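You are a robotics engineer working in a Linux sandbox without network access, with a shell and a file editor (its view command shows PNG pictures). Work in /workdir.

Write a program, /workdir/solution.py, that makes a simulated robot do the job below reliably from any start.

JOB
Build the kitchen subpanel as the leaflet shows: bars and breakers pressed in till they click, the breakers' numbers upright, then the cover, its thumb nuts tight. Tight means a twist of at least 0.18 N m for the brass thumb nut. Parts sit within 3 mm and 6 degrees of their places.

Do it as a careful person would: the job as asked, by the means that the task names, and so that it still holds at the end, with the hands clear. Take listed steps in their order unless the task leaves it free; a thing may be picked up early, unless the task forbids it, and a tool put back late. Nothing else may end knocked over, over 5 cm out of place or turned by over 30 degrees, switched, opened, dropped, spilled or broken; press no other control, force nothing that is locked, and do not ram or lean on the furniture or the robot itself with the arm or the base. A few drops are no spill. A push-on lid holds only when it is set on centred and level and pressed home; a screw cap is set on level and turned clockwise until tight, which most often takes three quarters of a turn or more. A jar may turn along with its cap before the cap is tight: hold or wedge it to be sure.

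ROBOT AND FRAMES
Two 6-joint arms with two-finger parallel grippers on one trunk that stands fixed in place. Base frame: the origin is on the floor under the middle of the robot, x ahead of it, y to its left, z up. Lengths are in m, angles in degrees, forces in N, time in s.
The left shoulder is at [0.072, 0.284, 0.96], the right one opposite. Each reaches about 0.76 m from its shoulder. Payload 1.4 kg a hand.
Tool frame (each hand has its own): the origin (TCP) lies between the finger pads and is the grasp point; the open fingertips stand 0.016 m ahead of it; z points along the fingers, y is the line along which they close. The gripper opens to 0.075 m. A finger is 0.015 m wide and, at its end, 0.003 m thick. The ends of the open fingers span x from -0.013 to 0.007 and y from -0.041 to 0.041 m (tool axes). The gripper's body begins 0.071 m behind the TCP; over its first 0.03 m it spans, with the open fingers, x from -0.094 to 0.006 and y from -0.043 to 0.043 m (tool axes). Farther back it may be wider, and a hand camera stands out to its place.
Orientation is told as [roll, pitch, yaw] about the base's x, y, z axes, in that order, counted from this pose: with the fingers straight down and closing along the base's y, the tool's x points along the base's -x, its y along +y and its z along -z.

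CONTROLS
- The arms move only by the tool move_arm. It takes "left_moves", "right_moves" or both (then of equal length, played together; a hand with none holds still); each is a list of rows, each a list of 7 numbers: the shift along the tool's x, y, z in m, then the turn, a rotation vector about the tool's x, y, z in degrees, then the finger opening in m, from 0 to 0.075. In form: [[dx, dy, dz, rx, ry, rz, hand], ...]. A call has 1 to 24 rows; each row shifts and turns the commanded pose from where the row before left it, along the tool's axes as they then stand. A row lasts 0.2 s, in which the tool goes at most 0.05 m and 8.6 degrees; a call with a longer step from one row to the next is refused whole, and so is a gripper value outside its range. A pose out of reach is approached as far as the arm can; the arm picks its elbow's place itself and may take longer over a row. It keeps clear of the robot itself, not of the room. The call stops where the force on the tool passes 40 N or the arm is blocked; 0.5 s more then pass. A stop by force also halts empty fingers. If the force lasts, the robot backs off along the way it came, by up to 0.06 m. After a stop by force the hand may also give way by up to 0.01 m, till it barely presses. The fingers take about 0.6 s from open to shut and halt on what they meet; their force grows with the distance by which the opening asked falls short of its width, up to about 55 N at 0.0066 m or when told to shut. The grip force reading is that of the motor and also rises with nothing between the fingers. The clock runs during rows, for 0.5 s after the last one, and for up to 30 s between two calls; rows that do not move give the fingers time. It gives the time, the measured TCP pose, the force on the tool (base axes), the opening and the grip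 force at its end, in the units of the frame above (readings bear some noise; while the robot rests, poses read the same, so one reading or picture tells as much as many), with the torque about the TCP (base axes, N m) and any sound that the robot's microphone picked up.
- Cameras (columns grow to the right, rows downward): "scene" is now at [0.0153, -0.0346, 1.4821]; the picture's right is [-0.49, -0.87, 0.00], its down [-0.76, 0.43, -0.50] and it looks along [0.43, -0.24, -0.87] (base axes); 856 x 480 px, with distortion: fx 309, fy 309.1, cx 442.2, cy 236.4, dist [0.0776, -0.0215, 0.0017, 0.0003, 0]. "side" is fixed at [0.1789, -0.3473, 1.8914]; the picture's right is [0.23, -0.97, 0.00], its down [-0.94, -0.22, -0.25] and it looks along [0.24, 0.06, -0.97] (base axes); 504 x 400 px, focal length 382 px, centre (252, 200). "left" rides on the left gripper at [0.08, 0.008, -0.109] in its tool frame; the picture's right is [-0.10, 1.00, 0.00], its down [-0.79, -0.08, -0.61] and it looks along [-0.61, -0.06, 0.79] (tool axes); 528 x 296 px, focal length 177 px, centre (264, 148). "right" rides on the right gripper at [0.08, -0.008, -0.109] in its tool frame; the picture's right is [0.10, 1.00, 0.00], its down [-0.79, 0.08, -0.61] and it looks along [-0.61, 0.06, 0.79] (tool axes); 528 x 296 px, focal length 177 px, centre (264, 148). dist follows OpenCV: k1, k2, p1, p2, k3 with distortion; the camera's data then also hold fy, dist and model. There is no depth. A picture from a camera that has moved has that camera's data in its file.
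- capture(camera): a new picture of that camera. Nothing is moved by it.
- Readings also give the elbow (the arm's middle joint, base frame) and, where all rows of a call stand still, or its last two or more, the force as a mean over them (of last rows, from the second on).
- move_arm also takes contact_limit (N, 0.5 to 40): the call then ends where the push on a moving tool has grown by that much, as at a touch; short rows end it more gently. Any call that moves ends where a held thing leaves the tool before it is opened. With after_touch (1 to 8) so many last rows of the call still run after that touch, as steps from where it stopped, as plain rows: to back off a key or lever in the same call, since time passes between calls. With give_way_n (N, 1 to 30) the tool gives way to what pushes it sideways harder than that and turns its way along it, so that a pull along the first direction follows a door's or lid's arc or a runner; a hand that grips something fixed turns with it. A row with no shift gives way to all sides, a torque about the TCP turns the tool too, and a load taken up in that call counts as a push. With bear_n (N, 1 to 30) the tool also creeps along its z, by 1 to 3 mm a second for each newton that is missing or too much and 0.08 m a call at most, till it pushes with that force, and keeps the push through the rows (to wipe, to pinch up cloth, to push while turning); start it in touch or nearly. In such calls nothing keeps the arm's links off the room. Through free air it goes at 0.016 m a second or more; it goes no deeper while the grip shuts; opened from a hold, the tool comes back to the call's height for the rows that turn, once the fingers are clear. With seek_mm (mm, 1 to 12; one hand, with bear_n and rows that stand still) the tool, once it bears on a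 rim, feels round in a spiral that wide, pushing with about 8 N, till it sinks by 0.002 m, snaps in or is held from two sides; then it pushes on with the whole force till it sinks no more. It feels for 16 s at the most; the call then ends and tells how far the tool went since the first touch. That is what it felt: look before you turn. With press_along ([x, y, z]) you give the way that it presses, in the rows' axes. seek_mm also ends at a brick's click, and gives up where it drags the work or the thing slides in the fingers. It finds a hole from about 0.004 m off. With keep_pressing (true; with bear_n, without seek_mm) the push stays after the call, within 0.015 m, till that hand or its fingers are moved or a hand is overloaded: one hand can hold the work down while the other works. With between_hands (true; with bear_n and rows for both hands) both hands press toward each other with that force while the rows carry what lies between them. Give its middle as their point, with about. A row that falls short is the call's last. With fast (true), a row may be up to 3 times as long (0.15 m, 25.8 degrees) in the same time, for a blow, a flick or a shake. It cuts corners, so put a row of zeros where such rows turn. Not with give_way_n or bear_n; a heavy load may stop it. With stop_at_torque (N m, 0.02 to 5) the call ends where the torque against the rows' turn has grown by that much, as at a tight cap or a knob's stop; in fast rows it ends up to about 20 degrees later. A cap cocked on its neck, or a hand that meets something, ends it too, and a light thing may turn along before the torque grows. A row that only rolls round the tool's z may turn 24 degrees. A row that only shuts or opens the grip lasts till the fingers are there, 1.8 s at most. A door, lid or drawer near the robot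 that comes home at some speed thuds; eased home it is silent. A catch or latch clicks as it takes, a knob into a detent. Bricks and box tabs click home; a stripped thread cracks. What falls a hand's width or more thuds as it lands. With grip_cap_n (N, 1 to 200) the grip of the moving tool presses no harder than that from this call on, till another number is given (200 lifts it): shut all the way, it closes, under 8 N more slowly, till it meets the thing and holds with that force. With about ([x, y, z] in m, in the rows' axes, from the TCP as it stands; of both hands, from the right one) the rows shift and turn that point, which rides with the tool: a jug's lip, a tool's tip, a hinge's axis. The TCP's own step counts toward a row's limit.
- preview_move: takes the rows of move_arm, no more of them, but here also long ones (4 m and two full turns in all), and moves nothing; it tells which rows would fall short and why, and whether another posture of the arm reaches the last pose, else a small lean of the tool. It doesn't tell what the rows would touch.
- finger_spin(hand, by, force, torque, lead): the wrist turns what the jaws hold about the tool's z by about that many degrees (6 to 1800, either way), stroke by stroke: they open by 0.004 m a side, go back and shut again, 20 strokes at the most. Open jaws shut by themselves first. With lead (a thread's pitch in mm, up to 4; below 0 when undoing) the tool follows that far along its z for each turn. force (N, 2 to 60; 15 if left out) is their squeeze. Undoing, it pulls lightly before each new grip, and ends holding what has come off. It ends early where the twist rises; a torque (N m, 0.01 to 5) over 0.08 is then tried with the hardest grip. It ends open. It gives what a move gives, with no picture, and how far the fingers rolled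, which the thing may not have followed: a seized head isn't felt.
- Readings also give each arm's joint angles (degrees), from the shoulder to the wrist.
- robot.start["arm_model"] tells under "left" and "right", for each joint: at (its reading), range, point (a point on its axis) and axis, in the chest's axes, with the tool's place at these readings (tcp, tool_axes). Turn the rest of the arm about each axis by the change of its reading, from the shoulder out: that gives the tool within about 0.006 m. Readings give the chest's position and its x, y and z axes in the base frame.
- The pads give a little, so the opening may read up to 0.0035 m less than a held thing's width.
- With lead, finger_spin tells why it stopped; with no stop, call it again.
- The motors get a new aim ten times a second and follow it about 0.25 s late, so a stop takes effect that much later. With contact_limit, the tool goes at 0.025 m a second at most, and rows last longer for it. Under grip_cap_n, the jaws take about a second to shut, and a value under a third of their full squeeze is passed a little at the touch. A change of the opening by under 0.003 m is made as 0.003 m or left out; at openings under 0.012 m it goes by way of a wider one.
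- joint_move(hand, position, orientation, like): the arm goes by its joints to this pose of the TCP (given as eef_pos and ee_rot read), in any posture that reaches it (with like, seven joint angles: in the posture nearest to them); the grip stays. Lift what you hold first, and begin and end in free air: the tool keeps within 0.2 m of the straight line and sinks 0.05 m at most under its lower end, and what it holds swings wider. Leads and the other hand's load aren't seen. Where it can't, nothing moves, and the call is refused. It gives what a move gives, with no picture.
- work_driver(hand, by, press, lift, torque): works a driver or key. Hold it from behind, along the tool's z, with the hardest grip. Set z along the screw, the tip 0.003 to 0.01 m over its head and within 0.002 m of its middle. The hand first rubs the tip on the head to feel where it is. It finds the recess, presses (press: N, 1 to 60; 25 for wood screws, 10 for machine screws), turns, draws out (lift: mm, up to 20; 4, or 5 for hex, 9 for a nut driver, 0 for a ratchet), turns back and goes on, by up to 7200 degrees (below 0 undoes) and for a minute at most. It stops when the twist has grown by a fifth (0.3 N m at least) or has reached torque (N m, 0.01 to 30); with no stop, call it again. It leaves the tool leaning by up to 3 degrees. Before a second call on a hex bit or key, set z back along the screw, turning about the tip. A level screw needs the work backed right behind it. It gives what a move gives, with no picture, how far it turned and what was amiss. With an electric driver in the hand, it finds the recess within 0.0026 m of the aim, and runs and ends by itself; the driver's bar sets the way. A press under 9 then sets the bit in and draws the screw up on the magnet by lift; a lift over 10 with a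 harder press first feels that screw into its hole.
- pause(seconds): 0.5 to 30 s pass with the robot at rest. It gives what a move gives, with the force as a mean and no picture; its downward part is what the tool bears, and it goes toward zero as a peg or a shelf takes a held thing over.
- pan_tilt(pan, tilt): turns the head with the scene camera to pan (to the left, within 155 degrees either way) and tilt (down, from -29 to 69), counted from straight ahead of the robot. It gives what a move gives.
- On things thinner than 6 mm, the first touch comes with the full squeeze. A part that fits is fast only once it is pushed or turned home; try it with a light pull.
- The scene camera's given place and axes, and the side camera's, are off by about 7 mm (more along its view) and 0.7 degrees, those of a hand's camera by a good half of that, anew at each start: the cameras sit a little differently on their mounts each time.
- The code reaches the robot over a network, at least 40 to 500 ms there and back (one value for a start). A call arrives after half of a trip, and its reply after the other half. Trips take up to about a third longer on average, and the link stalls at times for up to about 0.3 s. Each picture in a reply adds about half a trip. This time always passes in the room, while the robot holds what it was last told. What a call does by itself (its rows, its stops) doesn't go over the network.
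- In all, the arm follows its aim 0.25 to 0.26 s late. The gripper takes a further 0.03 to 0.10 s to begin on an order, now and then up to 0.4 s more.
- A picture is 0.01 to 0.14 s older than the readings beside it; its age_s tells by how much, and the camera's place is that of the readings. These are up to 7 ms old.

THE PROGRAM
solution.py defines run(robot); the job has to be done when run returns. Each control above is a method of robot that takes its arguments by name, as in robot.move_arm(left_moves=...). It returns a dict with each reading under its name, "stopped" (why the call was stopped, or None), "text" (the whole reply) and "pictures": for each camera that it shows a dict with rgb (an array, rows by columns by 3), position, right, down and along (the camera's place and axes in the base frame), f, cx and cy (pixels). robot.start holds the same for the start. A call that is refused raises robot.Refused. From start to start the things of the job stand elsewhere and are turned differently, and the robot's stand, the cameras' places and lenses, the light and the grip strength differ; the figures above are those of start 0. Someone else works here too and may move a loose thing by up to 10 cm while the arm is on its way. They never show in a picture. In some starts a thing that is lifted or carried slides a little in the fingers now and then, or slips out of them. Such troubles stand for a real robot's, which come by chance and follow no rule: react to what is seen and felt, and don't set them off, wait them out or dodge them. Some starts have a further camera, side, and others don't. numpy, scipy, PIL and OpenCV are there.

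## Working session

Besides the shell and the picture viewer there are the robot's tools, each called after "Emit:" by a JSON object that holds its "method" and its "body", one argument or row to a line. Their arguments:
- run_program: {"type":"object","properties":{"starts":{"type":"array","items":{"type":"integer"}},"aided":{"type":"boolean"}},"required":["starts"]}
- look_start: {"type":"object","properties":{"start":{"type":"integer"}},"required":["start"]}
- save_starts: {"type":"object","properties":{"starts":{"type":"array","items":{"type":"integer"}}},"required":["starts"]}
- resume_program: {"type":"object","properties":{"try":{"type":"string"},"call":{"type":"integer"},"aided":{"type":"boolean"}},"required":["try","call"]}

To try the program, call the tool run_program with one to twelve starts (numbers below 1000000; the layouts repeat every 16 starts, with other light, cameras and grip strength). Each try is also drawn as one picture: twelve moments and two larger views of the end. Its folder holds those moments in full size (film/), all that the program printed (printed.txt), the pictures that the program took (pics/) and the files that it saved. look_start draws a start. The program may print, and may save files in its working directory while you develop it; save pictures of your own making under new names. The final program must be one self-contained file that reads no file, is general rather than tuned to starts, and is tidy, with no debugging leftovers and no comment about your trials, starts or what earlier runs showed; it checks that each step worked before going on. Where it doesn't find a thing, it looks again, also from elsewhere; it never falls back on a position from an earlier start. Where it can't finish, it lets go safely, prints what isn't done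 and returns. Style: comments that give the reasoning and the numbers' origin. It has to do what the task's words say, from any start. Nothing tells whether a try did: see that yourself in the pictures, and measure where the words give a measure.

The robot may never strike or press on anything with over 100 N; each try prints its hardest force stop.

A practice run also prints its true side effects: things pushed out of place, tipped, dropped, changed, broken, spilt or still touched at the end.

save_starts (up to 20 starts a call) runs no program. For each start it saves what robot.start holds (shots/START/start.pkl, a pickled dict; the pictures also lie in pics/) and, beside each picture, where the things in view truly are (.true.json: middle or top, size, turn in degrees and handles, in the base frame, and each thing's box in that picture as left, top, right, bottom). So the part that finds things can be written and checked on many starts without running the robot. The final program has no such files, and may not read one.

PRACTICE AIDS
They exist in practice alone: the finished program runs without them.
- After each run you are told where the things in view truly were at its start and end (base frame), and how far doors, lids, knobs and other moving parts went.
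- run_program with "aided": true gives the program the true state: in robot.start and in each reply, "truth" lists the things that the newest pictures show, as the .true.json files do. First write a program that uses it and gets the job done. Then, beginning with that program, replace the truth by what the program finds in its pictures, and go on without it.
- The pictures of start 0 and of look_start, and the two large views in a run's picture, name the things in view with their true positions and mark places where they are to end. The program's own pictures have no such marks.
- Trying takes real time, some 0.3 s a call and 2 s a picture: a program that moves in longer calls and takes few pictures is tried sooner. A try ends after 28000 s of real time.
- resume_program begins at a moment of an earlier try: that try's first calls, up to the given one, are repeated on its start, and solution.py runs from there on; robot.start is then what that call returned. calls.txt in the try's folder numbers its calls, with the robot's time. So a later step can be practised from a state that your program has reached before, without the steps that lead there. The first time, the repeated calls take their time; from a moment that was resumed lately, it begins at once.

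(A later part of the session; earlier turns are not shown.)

```bash
cd /workdir; wc -l src/*.py; sed -n 1,310p src/work.py
```

```text
   230 src/arm.py
    45 src/cam.py
   148 src/cell.py
   158 src/colours.py
    59 src/devlog.py
   151 src/edges.py
    69 src/explore.py
    91 src/grips.py
    59 src/hand.py
   116 src/kin.py
    64 src/lab.py
    51 src/parts.py
   249 src/plan.py
   133 src/room.py
   298 src/search.py
   126 src/shapes.py
    20 src/tap.py
   616 src/work.py
  2683 total
from plan import *


def widest(cell, thing, tools, width, most=0.02):
    """The widest opening, up to most beyond the thing's width, at which the gripper keeps clear at these poses."""
    openings = np.minimum(width + np.arange(most, 0.005, -0.002), 0.075)
    gaps = [hand_gap(np.array(tools), opening, cell.solids(thing)[1:]).min() for opening in openings]
    return openings[np.argmax(np.minimum(gaps, 0.004) + 0.3 * openings)]


def approach(cell, thing, T, width, opening):
    """The pose just clear of a thing from which the gripper has the most room on its way to the grasp T."""
    ways = np.array([mix * np.array([0, 0, 1]) - (1 - mix) * T[:3, 2] for mix in (1, 0.67, 0.33, 0)])
    ways = pose(ways[:, None] / np.linalg.norm(ways, axis=1)[:, None, None] * np.arange(0.004, 0.041, 0.004)[:, None]) @ T
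    way = max(ways, key=lambda tools: np.minimum(hand_gap(tools, opening, cell.solids()[1:]), 0.008).sum())
    clear = hand_gap(way, max(width - 0.008, 0), [(thing.kind.blocks, thing.T)]) > 0.006
    return way[max(clear.argmax(), 2) if clear.any() else -1]


def look_closely(cell, arm, thing):
    """Brings the map of a thing and its neighbours, and the tool's place among them, up to date.

    If the thing isn't there, it is looked for elsewhere, and the answer is False."""
    cam = arm.picture()
    snap(cell, ("close", cell.things.index(thing)))  #dev
    located = cell.locate(arm, cam)
    if not examine(cell, arm, cam, thing) and not examine(cell, arm, cam, thing, 0.13):
        cell.phantoms.append((thing.name, thing.middle))
        look_again(cell, arm, thing, thing.middle)
        return False
    if thing.resting:
        # That the thing rests on the bench tells the camera's height and tilt, also where the box is out of sight.
        shapes, things = cell.scene(cam, arm)
        k = things.index(thing)
        fit = Fit(cam, shapes, [k, 0] if located else [k], [k], diagonal(loose(0.002, 0.3), planar(thing.T, 0.003, rad(2))), BENCH, False)
        thing.T = fit.things[k][1]
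        arm.believe(cam.T)
        note("close", "located" if located else "", cell.last_locate[0], "%.2f" % cell.last_locate[1], fmt(cell.last_locate[2][:3]), fmt(fit.x[:3] * 1e3))  #dev
    for other in cell.things:
        if other is not thing and other.T is not None and not other.home and np.linalg.norm(other.middle - thing.middle) < 0.13:
            old = other.T
            fit = cell.refit(arm, cam, other, 0.003, 3)
            if fit.share.max() < 0.45:
                other.T = old
                # A neighbour in good view that doesn't match may lie another way, and so be in the fingers' way.
                if fit.count > 100 and other.name != "cover":
                    examine(cell, arm, cam, other, 0.03)
    return True


def moved(A, B):
    """Whether two poses differ by more than a plan's slack."""
    return np.linalg.norm((A - B)[:3, 3]) > 0.015 or np.linalg.norm((A - B)[:3, :3]) > 0.3


def take(cell, arm, thing, g):
    """Picks a thing up with its grasp number g. Returns False if a look shows that the plan no longer holds."""
    G, width, planned = thing.kind.tools[g], thing.kind.widths[g], thing.T
    arm.grip(widest(cell, thing, [planned @ G], width))
    cell.travel(arm, arm.solve(lookout(planned @ G))[0])
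    if not look_closely(cell, arm, thing):
        thing.blame(g, 1.0)
        return False
    thing.T = min(thing.T @ thing.kind.turns, key=lambda T: np.linalg.norm(T - planned))
    T = thing.T @ G
    opening = widest(cell, thing, [T], width)
    if moved(T, planned @ G) or not np.isfinite(strain(*arm.solve(T), 0.5)) or hand_gap(T[None], opening, cell.solids(thing)[1:])[0] < 0:
        note("replan", fmt(six(inv(planned) @ thing.T)), strain(*arm.solve(T), 0.5))  #dev
        thing.blame(g, 0.2)
        return False
    arm.grip(opening)
    hover = approach(cell, thing, T, width, opening)
    arm.line(hover, speed=0.06)
    arm.settle(hover, 0.0018, PAD, tries=3)
    arm.line(T, speed=0.04)
    if arm.settle(T, 0.0018, PAD, 0.8) < 0.005:
        arm.grip(0)
    note("gripped", fmt(six(inv(T) @ arm.tool())), "w %.1f of %.1f, open %.0f" % (arm.width * 1e3, width * 1e3, opening * 1e3), fmt((hover - T)[:3, 3] * 1e3, 0))  #dev
    # The pads give by up to 3.5 mm.
    if not -0.005 < arm.width - width < 0.002:
        arm.grip(opening)
        arm.line(hover, lookout(T))
        thing.lead = 0.0
        raise Setback("the fingers missed")
    # The pads have turned and pushed the thing's faces into line with their own.
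    off = inv(T) @ arm.tool()
    cell.held, cell.origin, arm.load = thing, thing.T if thing.resting else None, arm.width
    cell.grasp = cell.anchor = G @ pose(off[:3, 3] * (1, 0, 1), rot(1, logm(off[:3, :3])[1]))
    cell.down, cell.slid = -T[2, :3], False
    arm.line(up(arm.tool(), 0.03))
    return True


def drag(cell, thing, after, start, end):
    """Draws a thing over the bench with the shut fingertips on its top, from start to end, towards the pose after."""
    planned = thing.T
    cost, arm, tools, tip = drag_hand(cell, np.linspace(start, end, 3), cell.solids(thing))
    note("drag", thing.name, "%.1f" % cost, arm.hand, fmt(start[:2] * 1e3, 0), fmt((end - start)[:2] * 1e3, 0))  #dev
    arm.grip(0)
    cell.travel(arm, arm.solve(lookout(tools[0]))[0])
    if not look_closely(cell, arm, thing):
        return
    thing.T = min(thing.T @ thing.kind.turns, key=lambda T: np.linalg.norm(T - planned))
    if moved(thing.T, planned):
        return
    shift = pose(apply(thing.T @ inv(planned), start) - start)
    tools, thing.pulled = shift @ tools, thing.pulled + 1
    # Pads grip better than the bench does, so a few newtons take the thing along; a two-pole breaker slips at 3 N.
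    force, way = 6 if "green" in thing.name else 4, (end - start) / np.linalg.norm(end - start)
    arm.settle(arm.over(tools[0], 0.008, tip), 0.002, tip, turn=0.01)
    arm.push((0, 0, -force), tip, arm.lower(tools[0], tip))
    arm.line(*tools[1:], speed=0.04, touch=True, bend=arm.bend(force * (0.5 * way - (0, 0, 1)), tip))
    thing.T = shift @ after
    arm.relax()
    arm.line(up(arm.tool(), 0.02), lookout(arm.tool()))
    look_closely(cell, arm, thing)


def watch(cell, arm, T):
    """Looks at the held thing and the box. Returns the thing's shift and turn from pose T, and whether it showed."""
    cam = arm.picture()
    snap(cell, "watch")  #dev
    share = refit_held(cell, arm, cam)
    cell.locate(arm, cam)
    miss = offset(T, arm.tool() @ inv(cell.grasp))
    note("watch", mmd(miss), "held %.2f" % share, fmt(six(inv(cell.anchor) @ cell.grasp)), "slid" * cell.slid, cell.last_locate[0], "%.2f" % cell.last_locate[1], truly(cell, cell.held, arm.tool() @ inv(cell.grasp)))  #dev
    cell.scene(cam, arm); show(cell, cam, [cell.held.T], cell.held)  #dev
    return miss, share > 0.1


def align(cell, arm, T, height, within, turn=0.03, tries=5):
    """Brings the held thing to where it will sink by this height to pose T, by pictures of it and of the box."""
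    for k in range(tries + 1):
        hover = arm.over(T @ cell.grasp, height, cell.foot)
        if k and arm.settle(hover, within, cell.foot, turn=turn, tries=0) < within:
            return
        if k < tries:
            arm.settle(hover, 0.7 * within, cell.foot, turn=turn)
            if not watch(cell, arm, hover @ inv(cell.grasp))[1]:
                raise Setback("the camera doesn't see what the hand holds")


def carry(cell, arm, poses, fees, entry, height):
    """Takes the held thing to about this height over that of the poses which suits the grasp best, and returns the pose."""
    there, solids = None, cell.solids()
    for _ in range(4):
        tools = poses @ cell.grasp
        cost = fees + strain(*arm.solve(tools), 0.5)
        if entry is not None:
            cost += strain(*arm.solve(entry @ tools), 0.3) / 2 + squint(tools, solids)
        some = np.isfinite(cost)
        if some.any():
            cost[some] += tightness([arm], tools[some], np.full(some.sum(), arm.width), solids)[0]
        if not np.isfinite(cost.min()):
            break
        if there is not None and cost[there] < cost.min() + 1.5:
            return poses[there]
        there = cost.argmin()
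        note("carry to", there, "%.1f" % cost[there])  #dev
        cell.travel(arm, arm.solve(arm.over(tools[there], height, cell.foot))[0])
        watch(cell, arm, poses[there])
    raise Setback("the grasp doesn't suit the place")


def touch_down(cell, arm, T, force):
    """Lowers the held thing to pose T and lets it bear with a force. Returns its shift and turn from T."""
    joints = arm.lower(T @ cell.grasp, cell.foot)
    pre = offset(T, arm.tool() @ inv(cell.grasp))  #dev
    arm.push((0, 0, -force), cell.foot, joints)
    mid = offset(T, arm.tool() @ inv(cell.grasp))  #dev
    arm.relax()
    note("down", mmd(pre), mmd(mid), mmd(offset(T, arm.tool() @ inv(cell.grasp))))  #dev
    return offset(T, arm.tool() @ inv(cell.grasp))


def let_go(cell, arm, T):
    """Opens the fingers on the held thing, which comes to rest at T, and draws the hand away."""
    thing, tool, width = cell.held, arm.tool(), arm.width + 0.001
    opening = widest(cell, thing, [tool], width, 0.014)
    cell.held, thing.T = None, T
    arm.grip(opening)
    arm.line(approach(cell, thing, tool, width, opening), lookout(tool), speed=0.06)


def put_down(cell, arm, T):
    """Sets the held thing on the bench: at pose T, or elsewhere if there is none or the way it is held doesn't allow that."""
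    thing = cell.held
    stops, tolls = stops_for(cell, thing)
    # Held so that it can't be set on any face, it is let go with its lowest corner, or the fingers', just over the bench.
    tools = pose(stops[::7, None, :3, 3], rot(2, rad([-60, 0, 60])) @ rot(1, rad(-30)) @ DOWN).reshape(-1, 4, 4)
    balls = cell.balls(arm)
    tools[:, 2, 3] += BENCH + 0.002 - (apply(tools, balls[:, :3])[..., 2] - balls[:, 3]).min(1)
    if T is not None:
        stops, tolls = np.concatenate([[T], stops]), np.r_[0, 4 + tolls + np.linalg.norm(stops - T, axis=(1, 2))]
    T = carry(cell, arm, np.concatenate([stops, tools @ inv(cell.grasp)]), np.r_[tolls, np.full(len(tools), 30)], None, 0.03)
    arm.settle(arm.over(T @ cell.grasp, 0.012, cell.foot), 0.003, cell.foot, turn=0.06)
    let_go(cell, arm, pose(touch_down(cell, arm, T, 2.0)[:3] * (1, 1, 0)) @ T)
    if not thing.resting:
        look_again(cell, arm, thing, thing.middle)


def fingertips(cell, S, spots, opening):
    """The arm, the tool pose and the point between the fingertips that press on one of the spots with the least bend in the joints.

    The tips stand side by side along the box, and the hand leans about that line, so both bear and the part can't tip."""
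    yaws, leans, points = (v.ravel() for v in np.mgrid[-30:31:5, -70:31:2, :len(spots)])
    R = S[:3, :3] @ rot(2, rad(yaws)) @ rot(1, rad(leans)) @ DOWN
    low = FINGERS[((R @ FINGERS[:, :3].T)[:, 2] - FINGERS[:, 3]).argmin(1)]
    tips = low[:, :3] * (1, 0, 1) - low[:, 3:4] * R[:, 2]
    tools = pose(apply(S, spots)[points] - (R @ tips[..., None])[..., 0], R)
    room, options = crowding(hand_gap(up(tools, 0.004), opening, cell.solids()) + 0.001) + 0.2 * points, []
    for arm in cell.arms:
        joints, spare = arm.solve(tools)
        bends = np.abs(jacobian(arm.hand, joints, tips)[:, 2] / STIFFNESS)
        cost = strain(joints, spare) + 300 * bends.max(1) + 200 * bends.sum(1) + 400 * bends[:, 4:].sum(1) + np.where(spare > 0.011, 0, 9)
        options += zip(cost + room, [arm] * len(R), tools, tips)
    note("fingertip cost %.1f" % min(o[0] for o in options))  #dev
    return min(options, key=lambda option: option[0])[1:]


def force_home(cell, arm, S, tip, joints, sweep):
    """Presses harder and harder from these joint readings, till the part in the seat S clicks. Returns whether it did.

    The push has to aim at the middle of the part's foot. Its line is uncertain, so it sweeps round by these slopes."""
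    clicks, way = cell.clicks, S[:3, 3] - apply(arm.tool(), tip)
    # The joints' friction turns the push outward by about 4 degrees.
    way = way / -way[2] - 0.07 * np.array([np.cos(joints[0]), np.sin(joints[0]), 0])
    ways = way + np.array([(0, 0), (1, 0), (0, 1), (-1, 0), (0, -1), (1, 0), (0, 0)]) * sweep @ S[:3, :2].T
    # At 11.5 degrees of bend in a joint the arm stops as blocked, and at 40 N by force.
    most = ways * np.minimum(rad(11) / np.abs(arm.bend(ways, tip)).max(1, keepdims=True), 32)
    for share in (0.45, 0.75, 1, 1):
        with contextlib.suppress(Stopped):
            arm.push([*share * most, 0.2 * most[0]], tip, joints, 0.07)
        slid = (apply(arm.tool(), tip) - S[:3, 3])[:2]
        note("press", "%.1f" % (share * -most[0, 2]), fmt(way, 2), fmt(slid * 1e3), fmt(share * -most[:5, 2], 0), arm.reply["stopped"], "snap" * (cell.clicks > clicks))  #dev
        if cell.clicks > clicks or np.linalg.norm(slid) > 0.014:
            break
    return cell.clicks > clicks


def press(cell, thing, S):
    """Presses a part into its seat S with the fingertips on its top. Returns whether it clicked."""
    # The spots lie a little short of the middle, since the tips roll outward under load; a breaker's toggle may be in the way.
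    opening, spots, sweep = ((0.008, [(-0.002, 0, 0.024)], (0.17, 0.35)) if "bar" in thing.name else
                             (0.012, [(x, 0, NOSE / 1000) for x in (0.001, 0.004, 0.007)], (0.2, 0.08)))
    thing.T = S
    arm, T, tip = fingertips(cell, S, spots, opening)
    arm.grip(opening)
    cell.travel(arm, arm.solve(arm.over(T, 0.025, tip))[0])
    cam = arm.picture()
    snap(cell, ("press", cell.things.index(thing)))  #dev
    cell.locate(arm, cam)
    claim(cell, cam, thing)
    for shift, turn in ((0.002, 2), (0.005, 4)):
        poses, merits, borne = judge(cell, arm, cam, thing, lookalikes(thing, [S], cam), shift, turn)
        best = merits.argmax()
        note("seated", fmt(six(inv(S) @ poses[best])), *[fmt(v, 2) for v in cell.last_judge[::2]], borne[best], arm.hand, "lean %.0f" % np.degrees(np.arccos(-T[2, 2])), truly(cell, thing, poses[best]))  #dev
        if borne[best]:
            break
    show(cell, cam, [poses[best]], thing)  #dev
    thing.T = poses[best] if borne[best] else None
    if thing.T is None or not on_seat(thing, S):
        return False
    miss, length = offset(S, thing.T, spots[0])[:3], S[:3, thing.kind.size[:2].argmax()]
    start = pose(miss) @ T
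    arm.settle(arm.over(start, 0.008, tip), 0.0012, tip, turn=0.01)
    joints, drawn = arm.lower(start, tip), 0.0
    arm.push((0, 0, -4), tip, joints)
    if abs(miss @ length) > 0.0028:
        # A part that far off may stand on the funnel's rim, and would shoot away: it is first drawn along under a light push.
        before = arm.tool()
        arm.push(-4.5 * np.sign(miss @ length) * length - (0, 0, 6), tip, joints)
        arm.push((0, 0, -4), tip, joints)
        drawn = abs(offset(before, arm.tool(), tip)[:3] @ length)
        note("drawn %.1f" % (drawn * 1e3))  #dev
    clicked = drawn < 0.002 and force_home(cell, arm, S, tip, joints, sweep)
    arm.relax()
    arm.line(up(arm.tool(), 0.025))
    return clicked


def fit_bar(cell, arm, thing, S):
    goal = carry(cell, arm, *goals_for(cell, thing.name, S), 0.025)
    # Tilted, it is drawn against the pocket's near wall, or its far edge would fall on the funnel.
    tilted = goal[2, 2] < 0.999
    bearing = (0, 0, -3.5) - 2 * tilted * S[:3, 0]
    for _ in range(3):
        align(cell, arm, goal, 0.012, 0.0014, tries=3)
        joints, ends = arm.lower(goal @ cell.grasp, cell.foot), []
        # The bar is worked to and fro along its length. In the pocket it then moves only by what the arm gives.
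        for forces in ((0, 4), (-4,), (4,), (0,)):
            arm.push(bearing + np.outer(forces, S[:3, 1]), cell.foot, joints, 0.04)
            ends.append(apply(arm.tool(), cell.foot) @ S[:3, 1])
        arm.relax()
        note("worked", fmt((np.array(ends) - S[:3, 3] @ S[:3, 1]) * 1e3))  #dev
        # The pocket's funnel takes each end of the bar from 3.2 mm off.
        miss = watch(cell, arm, goal)[0]
        across = abs(miss[0] - 0.001 * tilted) + abs(miss[5]) * thing.kind.size[1] / 2
        if ends[2] - ends[1] < 0.0085 and across < 0.0035 and np.abs(miss[1:3]).max() < 0.007:
            return let_go(cell, arm, S)
        arm.line(arm.over(goal @ cell.grasp, 0.014, cell.foot))
    raise Setback("the bar doesn't find its pocket")


def slip_between(cell, arm, S, side):
    """Two neighbours leave a breaker 0.8 mm a side. So it goes in rolled: low edge first, then sliding down one of them."""
    low, toward = apply(inv(cell.grasp), (0, side * 0.0123, 0)), side * S[:3, 1]
    for _ in range(4):
        start = rolled(S, side, 0.004, 7, 0.004)
        align(cell, arm, start, 0.017, 0.0015, 0.04, 3)
```

```bash
cd /workdir; sed -n 311,640p src/work.py
```

```text
        arm.lower(start @ cell.grasp, low)
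        note("edge down", fmt(six(inv(start) @ arm.tool() @ inv(cell.grasp))))  #dev
        if offset(start @ cell.grasp, arm.tool(), low)[2] < 0.0035:
            arm.line(rolled(S, side, 0.006, 7) @ cell.grasp, speed=0.01, touch=True, bend=arm.bend(2 * toward - (0, 0, 0.5), low))
            note("edge across", fmt(six(inv(rolled(S, side, 0.006, 7)) @ arm.tool() @ inv(cell.grasp))))  #dev
            arm.line(*[rolled(S, side, *step) @ cell.grasp for step in ((0.009, 2.5), (0.02, 2), (0.028, 1))], speed=0.02, touch=True,
                     bend=arm.bend(toward - (0, 0, 1), low))
            note("between", mmd(offset(rolled(S, side, 0.028, 1), arm.tool() @ inv(cell.grasp))))  #dev
            if offset(rolled(S, side, 0.028, 1) @ cell.grasp, arm.tool(), low)[2] < 0.007:
                return
        arm.line(arm.over(start @ cell.grasp, 0.02, low), speed=0.05)
    raise Setback("the breaker doesn't get between its neighbours")


def fit_breaker(cell, arm, thing, S):
    sides = neighbours(cell, S, thing.kind.size[1])
    carry(cell, arm, *goals_for(cell, thing.name, S), 0.06 if sides else 0.03)
    if len(sides) == 2:
        slip_between(cell, arm, S, sides[0])
    elif sides:
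        beside = S @ pose((0, -0.007 * sides[0], 0.025)) @ cell.grasp
        arm.line(up(beside, 0.047))
        arm.settle(up(beside, 0.047), 0.003, cell.foot, tries=2)
        arm.line(beside, speed=0.05)
    # Over a neighbour the fingers can't go all the way down: from there the breaker slides.
    solids = cell.solids()
    end = next(up(S, h) for h in np.arange(0, 0.03, 0.001) if hand_gap(up(S, h)[None] @ cell.grasp, arm.width + 0.008, solids)[0] > 0.001)
    for _ in range(3):
        align(cell, arm, end, 0.008 if sides else 0.022, 0.0015, 0.02, 3)
        touch_down(cell, arm, end, 2.0)
        # The tray's funnel takes the breaker from 3.2 mm off.
        miss = watch(cell, arm, end)[0]
        if np.abs(miss[:2]).max() < 0.0035 and miss[2] < 0.005:
            return let_go(cell, arm, S)
    raise Setback("the breaker doesn't find its place")


def slide_on(cell, arm, end, depth, turn):
    """Sets the held thing on its studs and lets it down them, by this depth, to the pose end."""
    top, angles = up(end, depth), np.arange(0, 4.1 * np.pi, np.pi / 6)
    for _ in range(4):
        align(cell, arm, top, 0.01, 0.001, turn, 5)
        note("aligned", mmd(offset(top, arm.tool() @ inv(cell.grasp))))  #dev
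        for radius in (0, 0.002, 0.004):
            if radius:
                # It rests on a stud's tip: it feels round under a light push, till the hole comes by.
                spiral = np.c_[np.cos(angles), np.sin(angles), 0 * angles] * np.linspace(radius - 0.002, radius, len(angles))[:, None]
                arm.line(*pose(spiral) @ up(top, -0.003) @ cell.grasp, speed=0.012, touch=True, bend=arm.bend((0, 0, -1), cell.foot))
                note("spiral", radius, mmd(offset(top, arm.tool() @ inv(cell.grasp))))  #dev
            elif touch_down(cell, arm, up(top, -0.004), 1.0)[2] > 0.0045:
                continue
            if offset(top, arm.tool() @ inv(cell.grasp))[2] < -0.0015:
                arm.line(end @ cell.grasp, speed=0.02, touch=True, bend=arm.bend((0, 0, -1), cell.foot))
                if watch(cell, arm, end)[0][2] < 0.0045:
                    return
        arm.line(up(arm.tool(), 0.008), arm.over(top @ cell.grasp, 0.015, cell.foot), speed=0.04)
        watch(cell, arm, top)
    raise Setback("it doesn't find its studs")


def fit_cover(cell, arm, thing, S):
    carry(cell, arm, *goals_for(cell, thing.name, S), 0.045)
    slide_on(cell, arm, S, STUD_TIP / 1000 - RIM / 1000, 0.12)
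    let_go(cell, arm, S)


def check_cover(cell, thing, S):
    """Looks from both sides whether the cover lies on the box's rim."""
    misses = []
    for arm, y in zip(cell.arms, (0.1, -0.1)):
        for cam in hand_view(cell, arm, (-0.03, y, 0.06), (-0.2, y, 0.2)):
            thing.T = S
            if cell.locate(arm, cam) and cell.refit(arm, cam, thing, 0.002, 1, 2).share.max() > 0.4:
                misses.append(np.linalg.norm(offset(S, thing.T, (-0.03, y, 0))[:3]))
            note("cover", fmt(six(inv(S) @ thing.T)), fmt(cell.last_locate[3:], 2), misses, truly(cell, thing, thing.T))  #dev
            show(cell, cam, [thing.T], thing)  #dev
    thing.T = S if np.mean(misses or 1) < 0.003 else None
    return thing.T is not None


def best_stroke(cell, thing, S):
    """The arm and the tool poses of the longest clockwise stroke round a stud, the hand leaning about its closing axis."""
    grasps = thing.kind.tools[thing.kind.tools[:, 1, 1] > 0]
    tools = up(S, 0.002) @ pose(R=rot(2, -rad(np.arange(0, 360, 5)))) @ grasps[:, None]
    flat, solids, options = tools.reshape(-1, 4, 4), cell.solids(thing), []
    gap = np.minimum(hand_gap(flat, 0.026, solids), hand_gap(flat, 0.044, solids))
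    for arm in cell.arms:
        joints, spare = arm.solve(flat)
        cost = np.where((gap > 0.003) & (spare > 0.008), strain(joints, spare, 1.5), np.inf).reshape(len(grasps), -1)
        for row, way in zip(np.tile(cost, 2), np.tile(tools, (1, 2, 1, 1))):
            for first in np.nonzero(np.isinf(row[:-1]) & np.isfinite(row[1:]))[0][:2] + 1:
                count = np.isinf(np.r_[row[first:], np.inf]).argmax()
                options.append((count - row[first:first + count].mean(), arm, way[first:first + count]))
    return max(options, key=lambda option: option[0], default=(0, None, None))[1:]


def nut_height(cell, arm, thing, way):
    """Goes to look at a nut from the start of its stroke. Returns how far it stands over the cover."""
    S = thing.T
    cell.travel(arm, arm.solve(lookout(way[0]))[0])
    cam = arm.picture()
    cell.locate(arm, cam)
    shapes, things = cell.scene(cam, arm)
    k = things.index(thing)
    fit = Fit(cam, shapes, [k], [k], diagonal(np.zeros((6, 0)), np.diag([0.0003, 0.0003, 0.005, 0.005, 0.005, 0])), BENCH)
    note("nut height", fmt(fit.x[6:9] * 1e3), "%.2f" % fit.share[k], cell.last_locate[0], "%.2f" % cell.last_locate[1], truly(cell, thing, S))  #dev
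    show(cell, cam, [fit.things[k][1]], thing)  #dev
    return fit.x[8]


def stroke(arm, way, squeeze, twist, turning):
    """Grips a nut and turns it along the way till the twist grows by so much. Returns the degrees turned, and whether it did."""
    arm.grip(0, grip_cap_n=squeeze)
    if not 0.021 < arm.width < 0.028:
        raise Setback("no nut between the fingers")
    start, tight = arm.tool(), False
    try:
        arm.follow(arm.solve(way[1:])[0], touch=True, turning=turning, stop_at_torque=twist)
    except Stopped as stop:
        tight = "torque" in str(stop)
        if not tight:
            raise
    finally:
        note("stroke", squeeze, tight, "w %.1f f %.0f" % (arm.width * 1e3, arm.reply[arm.hand + "_gripper_force"]), "tz %.2f" % arm.reply[arm.hand + "_torque"][2], fmt(six(inv(way[-1]) @ arm.tool())), arm.reply.get("heard"))  #dev
        k = np.linalg.norm(way - arm.tool(), axis=(1, 2)).argmin()
        arm.grip(0.044, grip_cap_n=200)
    arm.follow(arm.solve(way[k::-1])[0])
    return 5 * k, tight


def tighten(cell, thing, S):
    """Runs a nut down its stud and tightens it. Returns whether it is tight on the cover."""
    arm, way = best_stroke(cell, thing, S)
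    if arm is None:
        return False
    arm.grip(0.044)
    thing.T = S
    before = nut_height(cell, arm, thing, way)
    arm.line(up(way[0], 0.025), up(way[0], THREAD), speed=0.06)
    turned, firm, done = 0, False, False
    while not done and turned < 360 * (TURNS + 3):
        here = up(way, THREAD * max(1 - turned / 360 / TURNS, 0))
        # Squeezed with 25 N the pads slip at about 0.35 N m, which spares the thread when the nut comes home at speed.
        # Then the full grip and a slow turn have to meet 0.3 N m at once: well over the 0.18 asked for.
        by, tight = stroke(arm, here[:6], 200, 0.3, 8) if firm else stroke(arm, here, 25, 0.2, 37)
        turned, done, firm = turned + by, firm and tight, tight
    note("turned", turned, done)  #dev
    arm.line(up(arm.tool(), 0.025))
    # A nut that binds early stands high. The height seen is off by up to 3 mm, but by the same before and after.
    after = nut_height(cell, arm, thing, way)
    return done and (turned > 180 * TURNS or after < 0.0025 or before - after > 0.003)


def fit_nut(cell, arm, thing, S):
    end = carry(cell, arm, *goals_for(cell, thing.name, S), 0.03)
    slide_on(cell, arm, end, (STUD_TIP - RIM - 2) / 1000 - THREAD, 0.03)
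    let_go(cell, arm, end)


# For each sort of part: how it is brought onto its seat, and how it is made fast there.
METHODS = dict(bar=(fit_bar, press), breaker=(fit_breaker, press), cover=(fit_cover, check_cover), nut=(fit_nut, tighten))


def transfer(cell, thing, steps, S):
    """Carries out a plan's first step. If that is also its last, and there is a seat S, the thing goes onto that."""
    note("plan", thing.name, desc(thing, steps))  #dev
    arm, g, thing.T, goal = steps[0]
    try:
        if take(cell, arm, thing, g):
            if len(steps) > 1 or S is None:
                put_down(cell, arm, goal)
            else:
                METHODS[thing.name.split()[-1]][0](cell, arm, thing, S)
    except Setback:
        thing.blame(g, 1.5)
        raise


def next_move(cell, things, goals, S=None, spared=()):
    """The move that best helps one of the things towards the goal poses, as a function to call; None if there is none."""
    cost, steps, thing = min(((*plan(cell, t, *goals), t) for t in things), key=lambda option: option[0])
    hardship = effort(cell, thing, thing.T, cell.solids(thing)) if steps else np.inf
    note("next", thing.name, "%.1f %.1f" % (cost, hardship))  #dev
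    # A thing that is hard to grasp where it lies is first pulled to a better place.
    for t in things if not steps else [thing] if hardship > 4 else []:
        cost, pull = plan_pull(cell, t) if t.resting and t.name != "cover" else (np.inf, None)
        if cost + t.pulled < hardship:
            return functools.partial(drag, cell, t, *pull)
    if steps:
        return functools.partial(transfer, cell, thing, steps, S)
    # Where neither works, it is hemmed in: that neighbour goes whose absence, with that of the nearer ones, frees it.
    for t in things if len(spared) < 2 else ():
        others = [o for o in cell.things if o.T is not None and not o.home and o is not t and o not in spared and o.name != "cover"]
        others = sorted(others, key=lambda o: np.linalg.norm(o.middle - t.middle))[:5]
        for k, other in enumerate(others):
            if plan(cell, t, *goals, without=others[:k + 1])[1] or t.resting and plan_pull(cell, t, others[:k + 1])[1]:
                move = next_move(cell, [other], (*stops_for(cell, other, avoid=[(t.middle, 0.2), (other.middle, 0.1)]), None), spared=(*spared, t))
                if move:
                    return move
    return None


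def choose(cell, name, S):
    """The next move for a part of this name and its seat S, or None."""
    loose = [t for t in cell.things if t.T is not None and not t.home]
    # What lies behind the box is fetched out first: to get at it, the hand's camera has to dip into the empty box.
    bench, _, *fixed = cell.solids(*loose)
    built = [block("steel", 100, 150, (0, STUD_TIP + 5))], cell.box
    for t in loose:
        if t.name != name and apply(inv(cell.box), t.middle)[0] > 0.1:
            if effort(cell, t, t.T, [bench, built, *fixed]) > effort(cell, t, t.T, [bench, *fixed]) + 4:
                if move := next_move(cell, [t], (*stops_for(cell, t), None)):
                    return move
    things = [t for t in loose if t.name == name]
    # One that is in the box already would be in another's way.
    things = [t for t in things if not t.resting] or things
    return next_move(cell, things, goals_for(cell, name, S), S) if things else None


def recover(cell):
    """Frees the hand after a setback: what it has lost is looked for, and what it holds is put back."""
    arm, thing, cell.arm.load = cell.arm, cell.held, 0.0
    arm.relax()
    where = arm.tool()
    arm.line(up(where, 0.04), speed=0.06)
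    if thing and arm.width < 0.005:
        cell.held = None
        look_again(cell, arm, thing, where[:3, 3])
    elif thing:
        arm.load = arm.width
        put_down(cell, arm, cell.origin)


def on_seat(thing, S):
    """Whether a thing stands on the seat S, or up its stud, give or take what a picture from afar leaves open."""
    miss = min((offset(S, T) for T in thing.T @ thing.kind.turns), key=lambda miss: np.linalg.norm(miss[3:]))
    return np.linalg.norm(miss / (0.005, 0.005, 0.009, 0.15, 0.15, 0.2)) < 1


def install(cell, name, S):
    """Brings a part of this name to its seat S and makes it fast, deciding anew after every move. Returns whether that worked."""
    troubled, failures = False, 0
    for _ in range(30):
        try:
            if troubled:
                recover(cell)
            troubled = False
            save(cell, name)  #dev
            things = [t for t in cell.things if t.name == name and not t.home and t.T is not None]
            thing = next((t for t in things if on_seat(t, S)), None)
            # After three vain tries a part is taken out and set in afresh, but a nut is never pulled at.
            if thing and (failures % 4 < 3 or "nut" in name):
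                failures += 1
                if METHODS[name.split()[-1]][1](cell, thing, S):
                    thing.T, thing.home = S, True
                    return True
                note("NOT FAST", name)  #dev
                if thing.T is None:
                    look_again(cell, cell.arm, thing, S[:3, 3])
            elif move := choose(cell, name, S):
                failures += bool(thing)
                move()
            else:
                note("NO MOVE", name, len(things))  #dev
                failures += 3
                for t in things:
                    t.T, t.mishaps = None, 0.0
                survey(cell)
        except Setback as setback:
            note("SETBACK", name, setback)  #dev
            troubled = True
        if failures > 8 and not troubled:
            break
    return False


def begin(cell):
    """Finds the box, calibrates both arms on it and finds the parts. Returns whether there is a box."""
    cell.things = [Thing(name) for name in TELLTALE for part, _ in LEAFLET if part == name]
    cams = [find_box(cell)]
    if cell.box is not None:
        for arm in cell.arms:
            cams += cell.calibrate(arm)
        survey(cell, cams)
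    return cell.box is not None


def stand_down(cell):
    """Puts down what a hand may still hold, and takes both hands away."""
    for step in (recover, recover, *[functools.partial(Cell.park, arm=arm) for arm in cell.arms * 2]):
        if cell.held or step is not recover:
            with contextlib.suppress(Setback):
                step(cell)


def run(robot):
    cv2.setNumThreads(1)
    cell, left = Cell(robot), list(LEAFLET)
    try:
        if begin(cell):
            while left and install(cell, left[0][0], cell.box @ left[0][1]):
                left.pop(0)
    except Setback as setback:
        print("Stopped:", setback)
    stand_down(cell)
    print("Not done: " + ", ".join(name for name, _ in left) if left else "The subpanel is built.")
```

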